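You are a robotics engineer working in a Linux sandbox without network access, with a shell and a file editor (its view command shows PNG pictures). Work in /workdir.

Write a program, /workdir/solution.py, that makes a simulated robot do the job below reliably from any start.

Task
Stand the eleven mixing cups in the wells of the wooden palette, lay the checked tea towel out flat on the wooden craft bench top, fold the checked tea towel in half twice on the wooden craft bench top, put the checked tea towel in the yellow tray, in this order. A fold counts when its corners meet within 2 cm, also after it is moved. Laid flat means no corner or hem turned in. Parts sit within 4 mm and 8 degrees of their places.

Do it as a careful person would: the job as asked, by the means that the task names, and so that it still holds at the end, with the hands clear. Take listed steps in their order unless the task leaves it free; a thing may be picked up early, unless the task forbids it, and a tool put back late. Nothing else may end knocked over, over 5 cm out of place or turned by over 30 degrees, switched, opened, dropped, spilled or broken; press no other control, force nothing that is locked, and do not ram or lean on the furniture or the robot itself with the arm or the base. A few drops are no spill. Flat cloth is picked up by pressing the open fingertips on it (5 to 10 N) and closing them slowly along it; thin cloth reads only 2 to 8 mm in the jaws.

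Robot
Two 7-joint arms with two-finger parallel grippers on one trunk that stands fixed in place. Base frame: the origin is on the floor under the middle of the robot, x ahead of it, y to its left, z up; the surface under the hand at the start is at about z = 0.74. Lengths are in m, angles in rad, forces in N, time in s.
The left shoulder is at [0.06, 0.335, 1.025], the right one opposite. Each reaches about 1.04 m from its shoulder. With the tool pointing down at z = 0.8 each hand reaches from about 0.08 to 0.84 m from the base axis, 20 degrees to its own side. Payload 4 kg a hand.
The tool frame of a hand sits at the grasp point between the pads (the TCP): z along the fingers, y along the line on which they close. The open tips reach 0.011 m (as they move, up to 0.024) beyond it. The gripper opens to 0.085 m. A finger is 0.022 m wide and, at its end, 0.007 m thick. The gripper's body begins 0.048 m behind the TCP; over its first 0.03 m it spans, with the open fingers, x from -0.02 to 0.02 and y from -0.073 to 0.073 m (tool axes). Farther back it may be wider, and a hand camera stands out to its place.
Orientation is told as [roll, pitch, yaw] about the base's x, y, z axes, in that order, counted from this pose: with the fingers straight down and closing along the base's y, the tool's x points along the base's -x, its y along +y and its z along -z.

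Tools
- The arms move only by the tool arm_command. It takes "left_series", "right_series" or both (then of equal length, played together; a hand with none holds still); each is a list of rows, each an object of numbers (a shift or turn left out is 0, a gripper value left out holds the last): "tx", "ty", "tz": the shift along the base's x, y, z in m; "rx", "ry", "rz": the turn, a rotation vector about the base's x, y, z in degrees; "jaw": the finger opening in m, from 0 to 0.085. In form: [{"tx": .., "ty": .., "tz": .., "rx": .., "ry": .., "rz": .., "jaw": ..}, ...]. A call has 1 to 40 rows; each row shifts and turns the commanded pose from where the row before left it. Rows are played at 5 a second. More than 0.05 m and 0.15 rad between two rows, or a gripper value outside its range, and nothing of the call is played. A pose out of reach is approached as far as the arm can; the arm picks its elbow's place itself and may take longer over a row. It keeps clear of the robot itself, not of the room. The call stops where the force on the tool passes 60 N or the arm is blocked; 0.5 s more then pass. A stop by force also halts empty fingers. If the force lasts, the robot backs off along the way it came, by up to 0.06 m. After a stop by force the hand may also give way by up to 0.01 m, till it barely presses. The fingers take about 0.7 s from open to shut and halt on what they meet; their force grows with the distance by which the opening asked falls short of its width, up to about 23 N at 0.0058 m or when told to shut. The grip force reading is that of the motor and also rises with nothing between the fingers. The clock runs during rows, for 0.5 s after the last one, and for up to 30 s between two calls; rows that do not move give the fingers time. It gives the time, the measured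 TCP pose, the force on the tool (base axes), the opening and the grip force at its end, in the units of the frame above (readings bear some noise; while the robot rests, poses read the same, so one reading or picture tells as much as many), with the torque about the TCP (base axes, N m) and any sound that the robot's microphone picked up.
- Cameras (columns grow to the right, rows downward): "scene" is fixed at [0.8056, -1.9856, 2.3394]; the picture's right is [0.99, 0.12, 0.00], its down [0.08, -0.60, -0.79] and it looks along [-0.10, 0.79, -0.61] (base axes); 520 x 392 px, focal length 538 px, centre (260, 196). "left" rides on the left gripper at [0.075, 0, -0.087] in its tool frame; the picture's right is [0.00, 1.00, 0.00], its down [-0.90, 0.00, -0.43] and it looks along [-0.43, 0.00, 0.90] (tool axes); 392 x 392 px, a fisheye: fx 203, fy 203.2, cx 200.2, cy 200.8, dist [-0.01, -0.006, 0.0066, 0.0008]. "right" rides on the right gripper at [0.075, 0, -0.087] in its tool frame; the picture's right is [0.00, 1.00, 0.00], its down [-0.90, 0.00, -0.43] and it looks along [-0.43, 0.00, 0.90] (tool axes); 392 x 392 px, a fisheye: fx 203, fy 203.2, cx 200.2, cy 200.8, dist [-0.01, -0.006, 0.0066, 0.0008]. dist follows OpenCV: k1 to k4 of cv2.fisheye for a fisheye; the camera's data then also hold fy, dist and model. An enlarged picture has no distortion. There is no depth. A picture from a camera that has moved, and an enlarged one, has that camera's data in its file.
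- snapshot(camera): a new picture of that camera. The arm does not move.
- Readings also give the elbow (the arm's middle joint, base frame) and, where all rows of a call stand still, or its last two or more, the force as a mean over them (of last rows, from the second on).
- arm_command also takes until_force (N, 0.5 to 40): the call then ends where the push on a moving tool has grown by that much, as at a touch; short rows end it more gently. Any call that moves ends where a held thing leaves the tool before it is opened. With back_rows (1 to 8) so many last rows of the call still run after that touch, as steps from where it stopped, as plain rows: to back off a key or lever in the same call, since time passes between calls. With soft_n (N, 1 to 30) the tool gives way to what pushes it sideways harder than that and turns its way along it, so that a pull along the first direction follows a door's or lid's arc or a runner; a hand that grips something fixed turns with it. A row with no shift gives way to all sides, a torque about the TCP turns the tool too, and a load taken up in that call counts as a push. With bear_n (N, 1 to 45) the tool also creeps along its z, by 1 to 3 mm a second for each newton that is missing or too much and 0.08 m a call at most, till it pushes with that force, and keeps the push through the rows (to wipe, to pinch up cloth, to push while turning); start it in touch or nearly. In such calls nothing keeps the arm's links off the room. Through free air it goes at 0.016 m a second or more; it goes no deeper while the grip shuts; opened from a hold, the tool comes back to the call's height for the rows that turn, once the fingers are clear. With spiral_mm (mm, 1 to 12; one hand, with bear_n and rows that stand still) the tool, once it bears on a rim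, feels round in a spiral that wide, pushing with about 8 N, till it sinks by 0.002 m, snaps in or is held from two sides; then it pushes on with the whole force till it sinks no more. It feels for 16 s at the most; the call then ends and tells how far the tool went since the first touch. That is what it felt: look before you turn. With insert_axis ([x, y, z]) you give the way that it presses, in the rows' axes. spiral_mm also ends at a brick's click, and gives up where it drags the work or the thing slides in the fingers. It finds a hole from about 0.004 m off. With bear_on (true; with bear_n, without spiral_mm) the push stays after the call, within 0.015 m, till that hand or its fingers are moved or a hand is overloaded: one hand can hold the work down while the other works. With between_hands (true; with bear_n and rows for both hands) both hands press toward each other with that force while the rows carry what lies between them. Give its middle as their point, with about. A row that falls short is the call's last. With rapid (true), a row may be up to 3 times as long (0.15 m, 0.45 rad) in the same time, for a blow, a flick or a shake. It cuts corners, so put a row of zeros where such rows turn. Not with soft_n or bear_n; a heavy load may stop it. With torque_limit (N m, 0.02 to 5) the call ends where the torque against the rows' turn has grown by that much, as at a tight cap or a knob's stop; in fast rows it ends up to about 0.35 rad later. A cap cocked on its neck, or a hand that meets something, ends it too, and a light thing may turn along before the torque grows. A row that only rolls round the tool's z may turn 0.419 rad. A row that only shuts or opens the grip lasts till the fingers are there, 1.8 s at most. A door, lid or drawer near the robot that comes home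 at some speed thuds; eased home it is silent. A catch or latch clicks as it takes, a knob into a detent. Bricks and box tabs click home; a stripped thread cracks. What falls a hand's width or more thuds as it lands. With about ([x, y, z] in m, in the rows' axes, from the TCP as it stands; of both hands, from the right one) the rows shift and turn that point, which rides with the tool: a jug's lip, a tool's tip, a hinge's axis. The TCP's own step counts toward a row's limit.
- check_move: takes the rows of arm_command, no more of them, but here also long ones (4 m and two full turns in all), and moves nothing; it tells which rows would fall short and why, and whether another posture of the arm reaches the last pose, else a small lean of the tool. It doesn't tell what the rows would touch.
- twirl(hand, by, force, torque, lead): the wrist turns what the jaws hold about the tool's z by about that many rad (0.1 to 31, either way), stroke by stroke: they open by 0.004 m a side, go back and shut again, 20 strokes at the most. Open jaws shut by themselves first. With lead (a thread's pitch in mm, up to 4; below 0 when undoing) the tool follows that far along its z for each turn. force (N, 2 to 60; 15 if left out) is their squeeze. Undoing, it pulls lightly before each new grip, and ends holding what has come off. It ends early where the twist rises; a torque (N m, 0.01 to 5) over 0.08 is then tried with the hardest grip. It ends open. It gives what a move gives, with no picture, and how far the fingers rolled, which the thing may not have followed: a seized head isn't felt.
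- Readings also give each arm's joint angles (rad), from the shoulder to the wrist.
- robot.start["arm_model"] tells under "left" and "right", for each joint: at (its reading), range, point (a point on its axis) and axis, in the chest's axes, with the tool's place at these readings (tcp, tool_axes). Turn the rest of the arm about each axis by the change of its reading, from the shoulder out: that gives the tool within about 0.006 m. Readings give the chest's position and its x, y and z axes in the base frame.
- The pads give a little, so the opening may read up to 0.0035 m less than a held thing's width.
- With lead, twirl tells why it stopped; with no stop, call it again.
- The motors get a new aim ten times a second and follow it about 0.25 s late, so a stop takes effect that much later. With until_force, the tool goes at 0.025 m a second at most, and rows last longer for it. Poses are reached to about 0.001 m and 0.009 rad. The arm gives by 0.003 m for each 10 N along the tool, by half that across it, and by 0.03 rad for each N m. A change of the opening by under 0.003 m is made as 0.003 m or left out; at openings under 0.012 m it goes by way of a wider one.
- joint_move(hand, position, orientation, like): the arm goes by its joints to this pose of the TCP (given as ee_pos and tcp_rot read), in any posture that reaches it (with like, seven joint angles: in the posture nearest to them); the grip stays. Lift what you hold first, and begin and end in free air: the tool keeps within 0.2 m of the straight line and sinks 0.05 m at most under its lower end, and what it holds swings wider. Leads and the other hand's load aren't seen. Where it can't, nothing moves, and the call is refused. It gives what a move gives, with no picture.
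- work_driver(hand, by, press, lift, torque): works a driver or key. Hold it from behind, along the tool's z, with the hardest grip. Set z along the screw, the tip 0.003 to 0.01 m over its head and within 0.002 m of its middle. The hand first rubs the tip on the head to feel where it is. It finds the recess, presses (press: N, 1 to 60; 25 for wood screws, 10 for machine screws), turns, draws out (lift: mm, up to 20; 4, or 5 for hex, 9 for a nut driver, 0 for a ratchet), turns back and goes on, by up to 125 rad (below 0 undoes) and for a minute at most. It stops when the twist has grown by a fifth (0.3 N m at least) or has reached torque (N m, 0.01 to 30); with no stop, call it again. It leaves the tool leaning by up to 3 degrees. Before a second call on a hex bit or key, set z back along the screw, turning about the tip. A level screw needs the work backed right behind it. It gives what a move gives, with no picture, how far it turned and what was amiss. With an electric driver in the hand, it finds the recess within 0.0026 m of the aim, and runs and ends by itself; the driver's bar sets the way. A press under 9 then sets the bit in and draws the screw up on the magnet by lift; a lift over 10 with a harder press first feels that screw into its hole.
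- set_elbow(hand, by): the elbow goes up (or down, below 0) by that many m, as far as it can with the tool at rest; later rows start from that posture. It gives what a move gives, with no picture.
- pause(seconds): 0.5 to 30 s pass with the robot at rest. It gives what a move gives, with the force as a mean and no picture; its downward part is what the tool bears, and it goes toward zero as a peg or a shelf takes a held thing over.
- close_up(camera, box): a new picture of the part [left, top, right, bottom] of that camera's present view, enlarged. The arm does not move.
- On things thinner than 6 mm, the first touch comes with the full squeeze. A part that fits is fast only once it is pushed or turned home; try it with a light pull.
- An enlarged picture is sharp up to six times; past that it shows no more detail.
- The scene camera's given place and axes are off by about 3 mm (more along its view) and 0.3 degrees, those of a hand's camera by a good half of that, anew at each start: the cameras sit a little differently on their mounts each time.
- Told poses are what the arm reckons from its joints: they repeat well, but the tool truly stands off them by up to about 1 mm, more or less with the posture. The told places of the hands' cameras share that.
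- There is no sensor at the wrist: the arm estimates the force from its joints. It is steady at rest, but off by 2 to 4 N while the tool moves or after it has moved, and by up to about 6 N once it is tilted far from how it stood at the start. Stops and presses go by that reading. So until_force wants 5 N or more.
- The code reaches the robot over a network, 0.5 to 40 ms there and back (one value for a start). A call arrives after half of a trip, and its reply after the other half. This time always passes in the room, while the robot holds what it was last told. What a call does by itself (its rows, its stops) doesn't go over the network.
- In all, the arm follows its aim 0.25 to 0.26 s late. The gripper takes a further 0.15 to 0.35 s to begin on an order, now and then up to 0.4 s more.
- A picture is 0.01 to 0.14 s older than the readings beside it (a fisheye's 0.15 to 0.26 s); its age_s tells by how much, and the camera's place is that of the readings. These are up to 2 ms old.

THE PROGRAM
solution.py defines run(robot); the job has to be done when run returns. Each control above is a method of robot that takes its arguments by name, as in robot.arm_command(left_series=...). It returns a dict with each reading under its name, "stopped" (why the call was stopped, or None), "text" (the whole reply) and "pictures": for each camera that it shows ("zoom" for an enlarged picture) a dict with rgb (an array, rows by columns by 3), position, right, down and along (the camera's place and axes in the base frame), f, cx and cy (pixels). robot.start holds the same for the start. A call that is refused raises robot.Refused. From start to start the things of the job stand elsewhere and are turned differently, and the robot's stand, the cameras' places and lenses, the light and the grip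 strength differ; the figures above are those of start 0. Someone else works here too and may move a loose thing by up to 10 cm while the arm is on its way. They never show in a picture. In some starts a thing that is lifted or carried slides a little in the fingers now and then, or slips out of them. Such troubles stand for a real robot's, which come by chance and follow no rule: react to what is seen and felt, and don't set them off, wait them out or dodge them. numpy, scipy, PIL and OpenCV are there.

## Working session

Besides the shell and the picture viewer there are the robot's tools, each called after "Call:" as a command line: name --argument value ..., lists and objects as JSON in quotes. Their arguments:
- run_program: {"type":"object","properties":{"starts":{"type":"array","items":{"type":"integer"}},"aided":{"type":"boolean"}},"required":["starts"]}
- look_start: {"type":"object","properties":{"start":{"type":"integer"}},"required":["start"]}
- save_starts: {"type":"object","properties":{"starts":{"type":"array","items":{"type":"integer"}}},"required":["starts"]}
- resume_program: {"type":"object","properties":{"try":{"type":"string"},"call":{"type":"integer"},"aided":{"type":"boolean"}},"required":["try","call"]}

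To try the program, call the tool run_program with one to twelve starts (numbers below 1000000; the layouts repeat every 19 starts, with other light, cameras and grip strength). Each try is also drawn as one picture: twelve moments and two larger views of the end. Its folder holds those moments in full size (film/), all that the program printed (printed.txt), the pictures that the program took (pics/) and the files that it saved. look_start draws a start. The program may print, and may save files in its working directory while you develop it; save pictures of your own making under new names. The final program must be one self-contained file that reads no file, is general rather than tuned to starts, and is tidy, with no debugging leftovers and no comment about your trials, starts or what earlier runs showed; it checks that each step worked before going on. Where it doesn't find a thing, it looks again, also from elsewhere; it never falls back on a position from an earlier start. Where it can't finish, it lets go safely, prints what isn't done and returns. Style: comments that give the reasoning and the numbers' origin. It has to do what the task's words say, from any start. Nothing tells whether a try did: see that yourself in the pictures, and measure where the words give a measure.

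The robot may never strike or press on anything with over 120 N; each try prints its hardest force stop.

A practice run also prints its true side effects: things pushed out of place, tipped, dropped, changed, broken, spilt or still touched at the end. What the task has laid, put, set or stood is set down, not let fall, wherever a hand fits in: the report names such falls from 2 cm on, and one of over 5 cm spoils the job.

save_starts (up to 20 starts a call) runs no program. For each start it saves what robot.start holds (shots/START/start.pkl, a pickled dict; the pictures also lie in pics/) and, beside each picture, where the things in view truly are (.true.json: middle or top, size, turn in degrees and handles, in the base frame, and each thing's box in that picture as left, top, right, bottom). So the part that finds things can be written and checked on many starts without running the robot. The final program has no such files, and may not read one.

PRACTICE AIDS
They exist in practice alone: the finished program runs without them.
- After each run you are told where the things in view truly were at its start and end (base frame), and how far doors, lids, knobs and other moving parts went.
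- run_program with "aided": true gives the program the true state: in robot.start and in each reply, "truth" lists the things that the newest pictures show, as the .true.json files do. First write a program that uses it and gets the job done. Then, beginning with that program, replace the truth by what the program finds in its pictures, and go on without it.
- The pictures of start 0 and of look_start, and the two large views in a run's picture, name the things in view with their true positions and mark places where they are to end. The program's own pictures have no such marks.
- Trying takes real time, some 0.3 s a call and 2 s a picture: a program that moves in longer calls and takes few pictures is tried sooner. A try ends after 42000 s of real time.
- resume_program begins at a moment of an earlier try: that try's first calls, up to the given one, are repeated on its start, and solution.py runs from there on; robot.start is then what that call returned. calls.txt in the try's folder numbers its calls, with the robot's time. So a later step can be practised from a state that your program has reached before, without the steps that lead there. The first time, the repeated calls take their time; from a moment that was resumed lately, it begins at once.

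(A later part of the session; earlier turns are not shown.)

```bash
cd /workdir && ls && wc -l src/*.py dev/*.py solution.py
```

```text
dev
pics
runs
shots
solution.py
src
start0
view
    67 src/p0_head.py
   210 src/p1_arms.py
   135 src/p2_views.py
   121 src/p3_bench.py
    82 src/p4_cups_seen.py
   147 src/p5_cups_job.py
   172 src/p6_towel_seen.py
   248 src/p7_towel_hands.py
   245 src/p8_towel_job.py
    13 dev/brief.py
    10 dev/build.py
     9 dev/ed.py
    24 dev/flow.py
    53 dev/hooks.py
    45 dev/kin.py
    68 dev/mock.py
    15 dev/mont.py
  1496 dev/sol.py
    11 dev/summ.py
    18 dev/t_corner.py
    10 dev/t_pat.py
    20 dev/vis.py
    21 dev/x1.py
    13 dev/x2.py
    18 dev/x3.py
     8 dev/x4.py
   171 dev/x_base.py
    14 dev/y1.py
    66 dev/y2.py
    34 dev/y3.py
  1530 solution.py
  5094 total
```

```bash
cd /workdir && cat src/p7*.py
```

```text
# ----------------------------------------------------------------------------------------
# Handling the towel
# ----------------------------------------------------------------------------------------

PINCH_FORCE = 9       # the upper end of the 5 to 10 N that flat cloth wants
CORNER_INSET = 0.017  # half a finger's width, and 6 mm to spare
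LEAST_SPAN = 0.21     # at 0.185 m the two cameras touch
SHUT_TIP = (0.0, 0.0, tip_length(0.0))


@dataclass
class Lane:
    """The free strip of bench between the board and the tray."""
    edge_x: float
    right_y: float
    left_y: float

    @property
    def middle(self):
        return np.array([self.place(TOWEL_LENGTH)[0], (self.right_y + self.left_y) / 2])

    def place(self, depth):
        """Where the flat towel's centre belongs if it measures `depth` along x: clear of the
        bench's edge and the robot, within reach of upright hands, and next to the board."""
        spare = (TOWEL_LENGTH - depth) / 4
        return np.array([max(self.edge_x + 0.025, 0.36) + spare + depth / 2,
                         self.right_y + 0.04 + TOWEL_LENGTH / 2])

    def track(self, span):
        """The y nearest to the robot's middle at which hands this far apart have room."""
        half = min(span / 2 + 0.045, (self.left_y - self.right_y) / 2)
        return np.clip(0.0, self.right_y + half, self.left_y - half)


@dataclass
class Grip:
    """Where a hand pinches up a pleat."""
    hand: str
    point: np.ndarray
    along: np.ndarray   # the pleat's direction; the cloth hangs straight if it faces the other hand
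    inward: np.ndarray  # from the hem into the cloth; zero where there is no hem to go by
    opening: float
    flap: float = 0.0   # the cloth between the hem and the inner finger

    @classmethod
    def on_hem(cls, hand, hem_point, along, cloth_point, opening, flap):
        """One finger behind the other as seen from the hem."""
        inward = np.sign(cross(along, cloth_point - hem_point)) * direction(bearing(along) + 90)
        return cls(hand, hem_point + (flap - opening / 2) * inward, along, inward, opening, flap)

    @classmethod
    def on_tip(cls, hand, corner):
        """Crosswise, where the tip is wide enough for both fingers. This crumples it, but
        takes hold of any number of layers."""
        return cls(hand, corner.point + 0.04 * corner.inward, corner.inward, np.zeros(2), 0.055)

    @classmethod
    def on_corner(cls, hand, corner):
        if not corner.real:
            return cls.on_tip(hand, corner)
        along, across = corner.hems
        return cls.on_hem(hand, corner.point + CORNER_INSET * along, along, corner.point + across, *DEV['size0'])

    def fingers(self):
        """Where the two open tips come down."""
        out = (self.opening + FINGER_THICKNESS) / 2 * direction(bearing(self.along) + 90)
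        return self.point + [out, -out]

    def headings(self):
        """The heading for pinching, and the one that turns the pleat to the other hand. The
        camera goes on the inner side unless the wrist's range of 175 degrees forbids it."""
        for flip in (0, 180):
            facing = (flip - 90) * SIDE[self.hand]
            heading = wrap(bearing(self.along) + flip, facing)
            if abs(heading - azimuth(self.hand, self.point)) < 155:
                break
        return heading, facing

    def pose(self, height):
        """With the open tips this high over the bench. Both tips must press alike, so the hand
        may lean only about the line on which they close."""
        for lean in sorted(range(-30, 35, 5), key=abs):
            z = BENCH_Z + height + FINGER_WIDTH / 2 * abs(np.sin(np.radians(lean)))
            pose = tool_pose(at_height(self.point, z), self.headings()[0], lean,
                             offset=(0, 0, tip_length(self.opening)))
            if in_reach(self.hand, pose):
                return pose
        raise Trouble(f"the {self.hand} hand cannot pinch at {np.round(self.point, 2)}")


class ClothHands:
    """What the hands can do with the towel."""

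    def __init__(self, eyes, lane):
        self.eyes, self.arms, self.lane = eyes, eyes.arms, lane
        self.held = {}

    def rest(self, hand):
        self.arms.move({hand: resting_pose(hand, -90 * SIDE[hand])}, rapid=True)

    def look(self, hand="left", spot=None, height=0.43):
        """A sharp top view of the whole towel."""
        lane = self.lane
        spot = lane.middle if spot is None else spot
        poses = {hand: viewing_pose(hand, spot, height, -90 * SIDE[hand])}
        if OTHER[hand] not in self.held:
            poses[OTHER[hand]] = resting_pose(OTHER[hand], 90 * SIDE[hand])
        self.arms.move(poses, jaw=JAW_MAX, rapid=True)
        pictures = [self.eyes.snapshot(hand)]
        view = TowelView(pictures, (lane.edge_x - 0.02, lane.right_y - 0.15),
                         (1.0, lane.left_y + 0.15), lane.edge_x)
        low, high = view.edge.min(axis=0) - 0.025, view.edge.max(axis=0) + 0.025
        pictures += self.eyes.tiles(hand, low, high, CLOTH_Z)
        view = TowelView(pictures, low, high, lane.edge_x)
        dev_towel(view, pictures, lane)  # DEV
        return view

    def can_pinch(self, grips):
        try:
            paths = {grip.hand: [grip.pose(0.09), grip.pose(0.0)] for grip in grips}
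        except Trouble:
            return False
        if len(grips) == 2 and clearance({hand: path[-1] for hand, path in paths.items()}) < 0.015:
            return False
        x, y = np.vstack([grip.fingers() for grip in grips]).T
        lane = self.lane
        on_bench = x.min() > lane.edge_x + 0.008 and lane.right_y + 0.01 < y.min() <= y.max() < lane.left_y - 0.01
        return on_bench and self.arms.can_move(paths)

    def approach(self, grips):
        self.arms.move({grip.hand: grip.pose(0.09) for grip in grips}, rapid=True,
                       jaw={grip.hand: grip.opening for grip in grips})
        self.arms.move({grip.hand: [grip.pose(0.025), grip.pose(0.012), grip.pose(0.005)]
                        for grip in grips})

    def slide(self, grips, *shifts):
        """Press the open tips on the cloth and slide it: it clings to them better than to the
        bench. Each of the shifts holds one vector for each grip, counted from its start."""
        self.approach(grips)
        hands = [grip.hand for grip in grips]
        self.arms.set_jaws(hands, *[grips[0].opening] * 3, bear_n=6)
        self.arms.move({hand: [shifted(self.arms.aim[hand], *shift) for shift in path]
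                        for hand, *path in zip(hands, *shifts)}, step=0.015, bear_n=6)
        log('slid', [self.arms.force(h) for h in hands])  # DEV
        self.arms.shift(hands, z=0.08)

    def pinch(self, grips):
        """Press the open tips on the cloth and shut them slowly. The hand moves inward as
        they shut, so that the inner finger stands still and pins the towel where it lies."""
        arms = self.arms
        self.approach(grips)
        steps = 8
        series = {}
        for grip in grips:
            x, y = map(float, grip.inward * grip.opening / 2 / steps)
            # A row without any shift would wait a second for the fingers.
            closing = [{"jaw": width, "tx": x, "ty": y, "tz": -0.0001}
                       for width in np.linspace(grip.opening, 0, steps + 1)[1:].tolist()]
            series[f"{grip.hand}_series"] = [{"jaw": grip.opening}] * 6 + closing + [{"jaw": 0}] * 3
        arms.call("arm_command", **series, bear_n=PINCH_FORCE)
        for grip in grips:
            arms.resync(grip.hand)
            self.held[grip.hand] = grip
        log('pinched', [(g.hand, g.point, arms.opening(g.hand), arms.force(g.hand), arms.aim[g.hand][2]) for g in grips])  # DEV
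        self.check_hold(0.0013)
        arms.shift([grip.hand for grip in grips], z=0.02, step=0.011)
        log('  lifted', [arms.opening(g.hand) for g in grips])  # DEV
        self.check_hold(0.0013)

    def check_hold(self, least=0.0005):
        """A full pleat keeps the jaws 1.5 mm or more apart; empty, they read 0."""
        for hand in self.held:
            if self.arms.opening(hand) < least:
                raise Slipped(f"the {hand} hand holds no cloth")

    def let_go(self, hands):
        hands = list(hands)
        self.arms.set_jaws(hands, 0.06)
        for hand in hands:
            self.held.pop(hand, None)
        self.arms.shift(hands, z=0.08, step=0.025)

    def holding_pose(self, hand, xy, height):
        return reaching_pose(hand, at_height(xy, BENCH_Z + height),
                             self.held[hand].headings()[1], SHUT_TIP)

    def side_by_side(self, span, *stations):
        """Paths of both hands, a span apart, through stations given as (x, height)."""
        y = self.lane.track(span)
        return {hand: [self.holding_pose(hand, (x, y + SIDE[hand] * span / 2), height)
                       for x, height in stations] for hand in HANDS}

    def tip(self, hand):
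        pose = self.arms.pose(hand)
        return pose[:3] + tool_axes(pose) @ SHUT_TIP

    def span(self):
        return np.linalg.norm(self.tip("left") - self.tip("right"))

    def trail(self, hand):
        """Let the towel hang from one hand, so that a corner is lowest, and draw it across the
        lane on a shallow slope: friction rolls that corner out flat. Returns the way drawn."""
        side, y = SIDE[hand], self.lane.middle[1]
        start = np.array([0.74, y - 0.13 * side])
        end = np.array([max(self.lane.edge_x + 0.03, 0.33), y + 0.22 * side])
        clear = TOWEL_DIAGONAL + 0.03
        self.arms.move({hand: [self.holding_pose(hand, self.lane.middle, 0.3),
                               self.holding_pose(hand, start, clear)]})
        log_towel('hang')  # DEV
        self.arms.move({hand: [self.holding_pose(hand, start, clear - 0.06),
                               self.holding_pose(hand, (start + end) / 2, 0.31),
                               self.holding_pose(hand, end, 0.18)]}, step=0.035)
        self.check_hold()
        return start, end

    def hang(self, way, span):
        """Lift the towel clear with both hands, at the place from which it will be laid. The
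        hands swing into line about their middle, so that they keep their distance."""
        middle = self.lane.middle[0]
        top = (middle - 0.24 if way > 0 else middle + 0.27, TOWEL_LENGTH)
        paths = self.side_by_side(span, (middle, 0.25), top)
        halfway = {hand: (self.arms.aim[hand] + paths[hand][0]) / 2 for hand in HANDS}
        apart = (halfway["left"] - halfway["right"])[:3]
        for hand in HANDS:
            paths[hand].insert(0, shifted(halfway[hand], *SIDE[hand] * (span * unit(apart) - apart) / 2))
        self.arms.move(paths)
        self.check_hold()

    def stretch(self, way):
        """Hang the towel and draw it taut; returns a span at which it is just slack again."""
        self.hang(way, max(self.span() - 0.015, LEAST_SPAN))
        more = (TOWEL_DIAGONAL - self.span()) / 2
        self.arms.move({hand: self.holding_pose(hand, self.tip(hand)[:2] + [0, SIDE[hand] * more], TOWEL_LENGTH)
                        for hand in HANDS}, step=0.005, until_force=6)
        log('  stretched', self.span(), self.arms.force('left'), self.arms.force('right')); log_towel()  # DEV
        self.check_hold()
        return max(self.span() - 0.012, LEAST_SPAN)

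    def lay(self, way, span, depth, end):
        """Lay down the towel, which hangs `depth` low, while the hands move to x = `end`: away
        from the robot (way 1) or towards it (way -1)."""
        start = self.tip("left")[0]
        var = dev_choice('lay')  # DEV
        last = [(end - way * 0.03, 0.025), (end, 0.009)] if var == 0 else [(end + way * 0.01, 0.035), (end - way * 0.005, 0.012)]
        self.arms.move(self.side_by_side(span, (start, depth - 0.02), *last), step=0.03)
        log_towel('laid')  # DEV
        self.check_hold()
        self.let_go(HANDS)
```

```bash
cd /workdir && cat src/p8*.py; cat dev/y3.py; cat dev/hooks.py
```

```text
# ----------------------------------------------------------------------------------------
# Spreading and folding
# ----------------------------------------------------------------------------------------

SMOOTHING = 0.07  # rolls out a hem that is tucked under by half of that


def flat_corners(view):
    """The four corners (near right, far right, far left, near left) if the towel lies flat:
    each shows its pattern, and each hem has its full length. Else None."""
    corners = [corner.point for corner in view.corners if corner.misfit < FLAT_MISFIT]
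    if len(corners) != 4:
        return None
    corners = np.array(sorted(corners, key=lambda point: bearing(point - view.centre)))
    sides = np.sort(np.linalg.norm(np.roll(corners, -1, axis=0) - corners, axis=1))
    shown = view.area(view.cloth) / (TOWEL_LENGTH * TOWEL_WIDTH)
    log('sides', sides, shown)  # DEV
    short = np.max(np.repeat([TOWEL_WIDTH, TOWEL_LENGTH], 2) - sides)
    return corners if short < 0.01 and shown > 0.95 else None


def first_in_reach(hands, options):
    """The first set of grips that the hands can take."""
    return next(filter(hands.can_pinch, options), None)


def hem_grips(hem):
    """The ways to take a hem's ends with the arms uncrossed. For a hem that runs away from the
    robot, the arm on its side of the lane has the most room at the near end."""
    chord, middle = hem.ends[0].point - hem.ends[1].point, hem.ends[0].point + hem.ends[1].point
    order = 1 if chord[1] - 0.3 * np.sign(middle[1]) * chord[0] > 0 else -1
    for left, right in (hem.ends[::order], hem.ends[::-order]):
        grips = [Grip.on_corner("left", left), Grip.on_corner("right", right)]
        apart = grips[0].point - grips[1].point
        if apart[1] > -0.3 * hem.length and np.linalg.norm(apart) > LEAST_SPAN - 0.005:
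            yield grips


def lay_by_hem(hands, grips):
    """Hung by one hem, the towel falls open, and it is then drawn on to the side on which it
    lay. All of it comes to lie flat but for the hem in the hands."""
    left, right = grips
    way = 1 if cross(left.point - right.point, left.inward + right.inward) > 0 else -1
    span = max(np.linalg.norm(left.point - right.point) - 0.004, LEAST_SPAN)
    log('== by hem', round(span,3), way, [(g.opening, g.flap) for g in grips])  # DEV
    hands.pinch(grips)
    if left.flap and right.flap:
        hands.hang(way, span)
    else:  # a crumpled end may hide any length of hem
        span = hands.stretch(way)
    depth = TOWEL_WIDTH if span > TOWEL_WIDTH - 0.02 else TOWEL_LENGTH
    beyond = depth / 2 + SMOOTHING - max(left.flap, right.flap)
    hands.lay(way, span, depth, hands.lane.place(depth)[0] + way * beyond)


def smooth(hands, view):
    """Slide a nearly flat towel by the hem that lies best, so that the opposite one trails and
    rolls out; unlike a pinch, this leaves no crease. Returns whether it could be done."""
    if view.area(view.cloth) < 0.62 * TOWEL_LENGTH * TOWEL_WIDTH:
        return False
    flat = flat_corners(view) is not None
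    for hem in view.hems:
        if not hem.flat or abs(hem.ends[0].hems[0][1]) < 0.9:
            continue
        breadth, depth = (TOWEL_LENGTH, TOWEL_WIDTH)[::1 if hem.length > 6.2 * CHECK else -1]
        along, across = hem.ends[0].hems
        square = np.array([[0, np.sign(along[1])], [np.sign(across[0]), 0]])
        goal = hands.lane.place(depth) - np.array([breadth, depth]) / 2 @ square
        if hem.length < breadth - 0.01:  # it must be laid again, which is easiest where it is
            goal[1] = hem.ends[0].point[1]
        pull = (hem.ends[0].point - goal) @ square[1]
        if flat and pull < 0:
            continue
        if not flat:
            goal -= max(SMOOTHING - 0.01 - pull, 0) * square[1]
        grips = first_in_reach(hands, hem_grips(hem))
        if grips and goal[0] > hands.lane.edge_x:
            log('== smooth', round(hem.length/CHECK,1), goal - hem.ends[0].point)  # DEV
            points = np.array([grip.point for grip in grips])
            along = unit(hem.ends[1].point - hem.ends[0].point)
            on_cloth = (points - hem.ends[0].point) @ np.transpose([along, unit(across - across @ along * along)])
            shifts = goal + on_cloth @ square - points
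            hands.slide(grips, shifts / 2 - 0.025 * square[0], shifts)
            return True
    return False


def take_tip(hands, options):
    grips = first_in_reach(hands, ([Grip.on_tip(hand, tip)] for hand, tip in options))
    if not grips:
        raise Trouble("no tip of the towel is within reach")
    if not hands.held:
        hands.rest(OTHER[grips[0].hand])
    hands.pinch(grips)


def take_heap(hands, view, skip):
    """By the tip that most likely is a corner, or after a failure by the next best."""
    def jut(corner):
        return np.linalg.norm(corner.point - view.centre) - 0.15 * corner.misfit

    log('== unravel')  # DEV
    options = [(hand, corner) for corner in sorted(view.corners, key=jut, reverse=True)
               for hand in (HANDS if corner.point[1] > view.centre[1] else HANDS[::-1])]
    take_tip(hands, options[2 * skip:] + options)


def unravel(hands):
    """Make the towel in one hand show a hem. Its lowest point is a corner, and stretched
    between the hand and that corner it drops two more corners, with their hems."""
    (first,) = hands.held
    start, end = hands.trail(first)
    trailing = hands.look(OTHER[first], start + 0.35 * (end - start), 0.33).corners
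    trailing.sort(key=lambda corner: corner.point @ unit(end - start) - 0.05 * corner.real)
    take_tip(hands, [(OTHER[first], corner) for corner in trailing[:2]])
    hands.lay(1, hands.stretch(1), TOWEL_WIDTH, hands.lane.middle[0] + 0.13)


def recover(hands, keep):
    """After a failed step, free the hands; with `keep`, one that has a good hold keeps it."""
    for hand in sorted(hands.held, key=hands.arms.opening):
        if hands.arms.opening(hand) < 0.0013 or len(hands.held) == 2:
            hands.let_go([hand])
    for hand in list(hands.held):
        hanging = hands.tip(hand)[2] > BENCH_Z + 0.05
        if hanging:
            hands.rest(OTHER[hand])
        if hanging and not keep:  # stretched out, it offers a corner at its trailing end
            middle = hands.lane.middle
            hands.arms.move({hand: [hands.holding_pose(hand, middle - [0.15, 0], 0.4),
                                    hands.holding_pose(hand, middle + [0.18, 0], 0.03)]})
        if not (hanging and keep):
            hands.let_go([hand])


def spread(hands):
    """Get the towel flat and into its place, and return its corners."""
    misses = slides = 0
    for _ in range(40):
        try:
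            recover(hands, keep=misses == 1)
            if not hands.held:
                view = hands.look()
                corners = flat_corners(view)
                if corners is not None:
                    place = hands.lane.place(np.linalg.norm(corners[1] - corners[0]))
                    if np.linalg.norm(corners.mean(axis=0) - place) < 0.025 or slides > 2:
                        return corners
                else: dev_budget()  # DEV
                DEV['size0'] = dev_choice('size0')  # DEV
                slides += 1
                if (slides == 1 or corners is not None) and smooth(hands, view):
                    continue
                slides = 0
                grips = first_in_reach(hands, (grips for hem in view.hems[misses:]
                                               for grips in hem_grips(hem)))
                if grips:
                    lay_by_hem(hands, grips)
                else:
                    take_heap(hands, view, misses)
            if hands.held:
                misses += 1
                unravel(hands)
            misses = 0
        except Trouble as trouble:
            log('TROUBLE', trouble)  # DEV
            misses += 1
    raise Trouble("the towel does not lie flat")


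def fold_over(hands, grips, targets):
    """Carry pinched hem points over to their targets."""
    lean, sweep = dev_choice('release')  # DEV
    if len(grips) == 2: lean = 0  # DEV
    hands.pinch(grips)
    paths = {}
    for grip, target in zip(grips, targets):
        start = hands.tip(grip.hand)[:2]
        end = target - grip.flap * grip.inward
        rise = 0.45 * np.linalg.norm(end - start)
        paths[grip.hand] = [
            tool_pose(at_height(start + part * (end - start), BENCH_Z + height), grip.headings()[0],
                      lean * part, bearing(-grip.inward), SHUT_TIP)
            for part, height in ((0.4, rise), (0.6, rise), (0.9, 0.04), (1.0, 0.016 + lean * 0.0003))]
    hands.arms.move(paths, step=0.02)
    log('  targets', targets, 'tips', [hands.tip(h) for h in paths], [hands.arms.opening(h) for h in paths])  # DEV
    hand_shot(hands.arms, 'left', 'held'); scene_shot(hands.arms, hands.tip('left'), 0.2); log_towel('before release')  # DEV
    hands.check_hold()
    if sweep:
        hands.arms.set_jaws(list(paths), 0.04)
        hands.arms.move({g.hand: shifted(hands.arms.aim[g.hand], *(sweep * g.inward)) for g in grips}, step=0.02)
    hands.let_go(paths)


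def fold_lengthwise(hands, corners):
    log('== fold 1'); size = dev_choice('size1')  # DEV
    for order in ((2, 1, 3, 0), (3, 0, 2, 1)):
        left, right, left_goal, right_goal = corners[list(order)]
        along, goal_along = unit(left - right), unit(left_goal - right_goal)
        grips = [Grip.on_hem("left", left - CORNER_INSET * along, -along, left_goal, *size),
                 Grip.on_hem("right", right + CORNER_INSET * along, along, right_goal, *size)]
        if hands.can_pinch(grips):
            break
    fold_over(hands, grips, [left_goal - CORNER_INSET * goal_along, right_goal + CORNER_INSET * goal_along])


def fold_crosswise(hands, view):
    strip = Rectangle.around(view.edge)
    log('== fold 2', strip); size = dev_choice('size2')  # DEV
    along = direction(wrap(strip.angle, 90, 180))
    across = direction(bearing(along) - 90)
    end, middle = along * strip.size[0] / 2, strip.centre - dev_choice('off2') * across
    grip = Grip.on_hem("left", middle + end, across, middle, *size)
    fold_over(hands, [grip], [middle - end])


def put_in_tray(hands, view, tray):
    """Hang the folded towel by its last fold, so that its layers hang alike, and lay it along
    the tray with its open end trailing."""
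    packet = Rectangle.around(view.edge)
    log('== carry', packet); size = dev_choice('size3')  # DEV
    side = np.argmax(np.abs(packet.axes[:, 1]))
    along, length = packet.axes[side] * np.sign(packet.axes[side, 1]), packet.size[side]
    grip = Grip.on_hem("left", packet.centre + along * length / 2,
                       direction(bearing(along) - 90), packet.centre, *size)
    hands.pinch([grip])
    hanging = length - grip.flap
    start, way = hands.tip("left")[:2], tray.axes[side]
    tail = tray.centre - way * length / 2
    before, after = grip.headings()[0], bearing(way) - 90

    def pose(xy, z, heading):
        return tool_pose(at_height(xy, z), heading, offset=SHUT_TIP)

    hands.arms.move({"left": [pose(start, BENCH_Z + hanging / 2, before),
                              pose(start, TRAY_RIM_Z + hanging + 0.015, before)]}, step=0.025)
    scene_shot(hands.arms, hands.tip('left') - [0, 0, 0.08], 0.2); log_towel('hanging')  # DEV
    hands.arms.move({"left": [pose(tail - 0.01 * way, TRAY_RIM_Z + hanging + 0.015, after)]}, step=0.025)
    hands.check_hold()
    hands.arms.move({"left": [pose(tail, TRAY_FLOOR_Z + hanging, after),
                              pose(tail + (hanging + 0.005) * way, TRAY_FLOOR_Z + 0.035, after),
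                              pose(tail + (hanging - 0.005) * way, TRAY_FLOOR_Z + 0.014, after)]}, step=0.02)
    hands.check_hold()
    log_towel('laid')  # DEV
    hands.let_go(["left"])

OPT=dict(lay=[1,0],size0=[(0.04,0.049),(0.05,0.046),(0.05,0.058)],release=[(0,0),(0,0.05),(25,0),(25,0.05)],size1=[(0.03,0.039),(0.04,0.048),(0.04,0.037)],
  size2=[(0.04,0.049),(0.045,0.042)],off2=[0,0.025],size3=[(0.055,0.05),(0.045,0.057)])
def dev_choice(k):
    o=OPT[k]; i=IDX+DEV.get('n_'+k,0); DEV['n_'+k]=DEV.get('n_'+k,0)+1
    if k in('off2',): i//=2
    if k in('size3',): i//=3
    if k=='size0': i=RNG.integers(3)
    v=o[i%len(o)]; log('  VARIANT',k,v); return v
IDX=START%19
def lane_test(arms,eyes):
    board,view=find_board(eyes); ex=wood_extent(view)
    arms.move({'right':resting_pose('right',90)},rapid=True)
    home,view=find_tray(eyes)
    yb=board.corners[:,1].max(); dy=yb+0.51-home.corners[:,1].min()
    tray=slide_tray(eyes,home,home.centre+[0,dy])
    return ClothHands(eyes,Lane(ex[0],yb,tray.corners[:,1].min())),home,tray
def run(robot):
    arms=Arms(robot); eyes=Eyes(arms)
    DEV['budget']=1900
    try:
        if arms.readings['t']>5:
            for h in HANDS: arms.resync(h,-90*SIDE[h])
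            hands=ClothHands(eyes,Lane(0.352,-0.194,0.318)); home=Rectangle(np.array([0.554,0.276]),4.,TRAY_SIZE); tray=Rectangle(np.array([0.552,0.437]),3.8,TRAY_SIZE); DEV['budget']=600
        else:
            for h in HANDS[::-1]: arms.go_home(h)
            hands,home,tray=lane_test(arms,eyes); log(hands.lane,home,tray)
        C=spread(hands); log('FLAT')
        fold_lengthwise(hands,C); v=hands.look()
        fold_crosswise(hands,v); v=hands.look()
        gap=home.corners[:,1].min()-v.edge[:,1].max()
        tray=slide_tray(eyes,tray,home.centre+[0,np.clip(0.04-gap,0,0.1)])
        put_in_tray(hands,v,tray); v=hands.look('left',tray.centre,0.33)
    except (Trouble,OutOfTime) as e: log('END',repr(e))
# ---- dev hooks ----
import time as _time, pickle as _pickle
_T0=_time.time(); _LOG=open('log.txt','a',buffering=1); DEV=dict(t=0,calls=0,truth=[],n=0)
np.set_printoptions(precision=4,suppress=True,linewidth=200,legacy='1.25')
def log(*a):
    print(f"[{DEV['calls']} {DEV['t']:.0f}s {_time.time()-_T0:.0f}r]",*[round(x,4) if isinstance(x,float) else x for x in a],file=_LOG)
def dev_call(c,args,r):
    DEV['calls']+=1; DEV['t']=r.get('t',DEV['t'])
    if r.get('truth'): DEV['truth']=r['truth']
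    x=[f'{k}: {v}' for k,v in r.items() if 'out of reach' in k or 'fall short' in k or 'sound' in k or 'hear' in k]
    if r['stopped'] or x: log('  !!',c,(r['stopped'] or '')[:110],*[s[:200] for s in x])
def true_thing(name):
    return next((t for t in DEV['truth'] if name in t['name']),None)
def log_towel(tag=''):
    t=true_thing('tea towel')
    if t: log('  TRUE',tag,t['own_corners'],t['lies_open'],t['top_z'])
def dump(tag,**data):
    DEV['n']+=1; _pickle.dump(dict(data,truth=DEV['truth']),open(f"d{DEV['n']:03d}_{tag}.pkl",'wb'))
def show(tag,view,lines=(),texts=()):
    DEV['n']+=1; im=view.rgb[...,::-1].copy()
    px=lambda p: np.round((np.asarray(p)[...,:2]-view.low)[...,::-1]/view.cell).astype(np.int32)
    for pts,col in lines: cv2.polylines(im,[px(pts)],False,col,1,cv2.LINE_AA)
    for p,s in texts:
        for col,th in(((0,0,0),3),((255,255,255),1)): cv2.putText(im,s,tuple(int(v) for v in np.minimum(px(p)+4,[im.shape[1]-8*len(s),im.shape[0]-3])),0,0.45,col,th)
    cv2.imwrite(f"v{DEV['n']:03d}_{tag}_{DEV['calls']}.jpg",im)
def scene_shot(arms,p,r=0.3):
    if 'sc' not in DEV: DEV['sc']=arms.robot.start['pictures'].get('scene') or arms.call('snapshot',camera='scene')['pictures']['scene']
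    c=DEV['sc']; u,v=project(c,p); w=c['f']*r/camera_coordinates(c,p)[2]
    rep=arms.call('close_up',camera='scene',box=[float(x) for x in(max(0,u-w*1.3),max(0,v-w),min(520,u+w*1.3),min(392,v+w))])
    DEV['n']+=1; cv2.imwrite(f"v{DEV['n']:03d}_scene_{DEV['calls']}.jpg",rep['pictures']['zoom']['rgb'][...,::-1])
def hand_shot(arms,h,tag,box=(110,130,290,310)):
    rep=arms.call('close_up',camera=h,box=list(box))
    DEV['n']+=1; cv2.imwrite(f"v{DEV['n']:03d}_{tag}_{DEV['calls']}.jpg",rep['pictures']['zoom']['rgb'][...,::-1])
def dev_towel(view,pictures,lane,tag='towel'):
    dump(tag,pictures=pictures,low=view.low,high=view.xy[-1,-1],edge_x=lane.edge_x); DEV['n']-=1
    C=view.corners; t=true_thing('tea towel')
    L=[([k.point+0.02*k.hems[0],k.point,k.point+0.02*k.hems[1]],(0,160,0) if k.real else (0,255,255)) for k in C]
    L+=[([e.point+0.006*e.hems[1] for e in h.ends],(255,128,0)) for h in view.hems]
    if t: L+=[([np.array(q[:2])+0.004*direction(a) for a in range(0,361,45)],(255,0,0)) for q in t['own_corners']]
    show(tag,view,L,[(k.point,f'{k.stripes.count(1)}:{k.misfit:.2f}') for k in C if k.misfit<0.45])
    log('look',[(k.point.round(3).tolist(),k.stripes.count(1),round(k.misfit,2)) for k in C if k.misfit<0.45],'hems',list({(id(h.ends[0])):round(h.length/CHECK,1) for h in view.hems[::-1]}.values())); log_towel()
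import os as _os
START=int(__import__('re').findall(r'start(\d+)',_os.getcwd())[0]) if 'start' in _os.getcwd() else -1
RNG=np.random.default_rng(abs(START))
class OutOfTime(Exception): pass
def dev_budget():
    if _time.time()-_T0>DEV.get('budget',1e9): raise OutOfTime()
def true_cups(): return [t for t in DEV['truth'] if 'mixing' in t['name']]
def dev_inhand(eyes):
    q=eyes.arms.pose('right'); c=q[:3]+tool_axes(q)@GRIP_IN_TOOL
    dump('inhand',pictures=[eyes.close_up('right',c[:2]-0.025,c[:2]+0.025,c[2])],pose=q)
    T=sorted(true_cups(),key=lambda t:np.linalg.norm(t['centre']-c))
    if T: log('  in hand',(T[0]['centre']-c).round(4),T[0]['tilt'])
```

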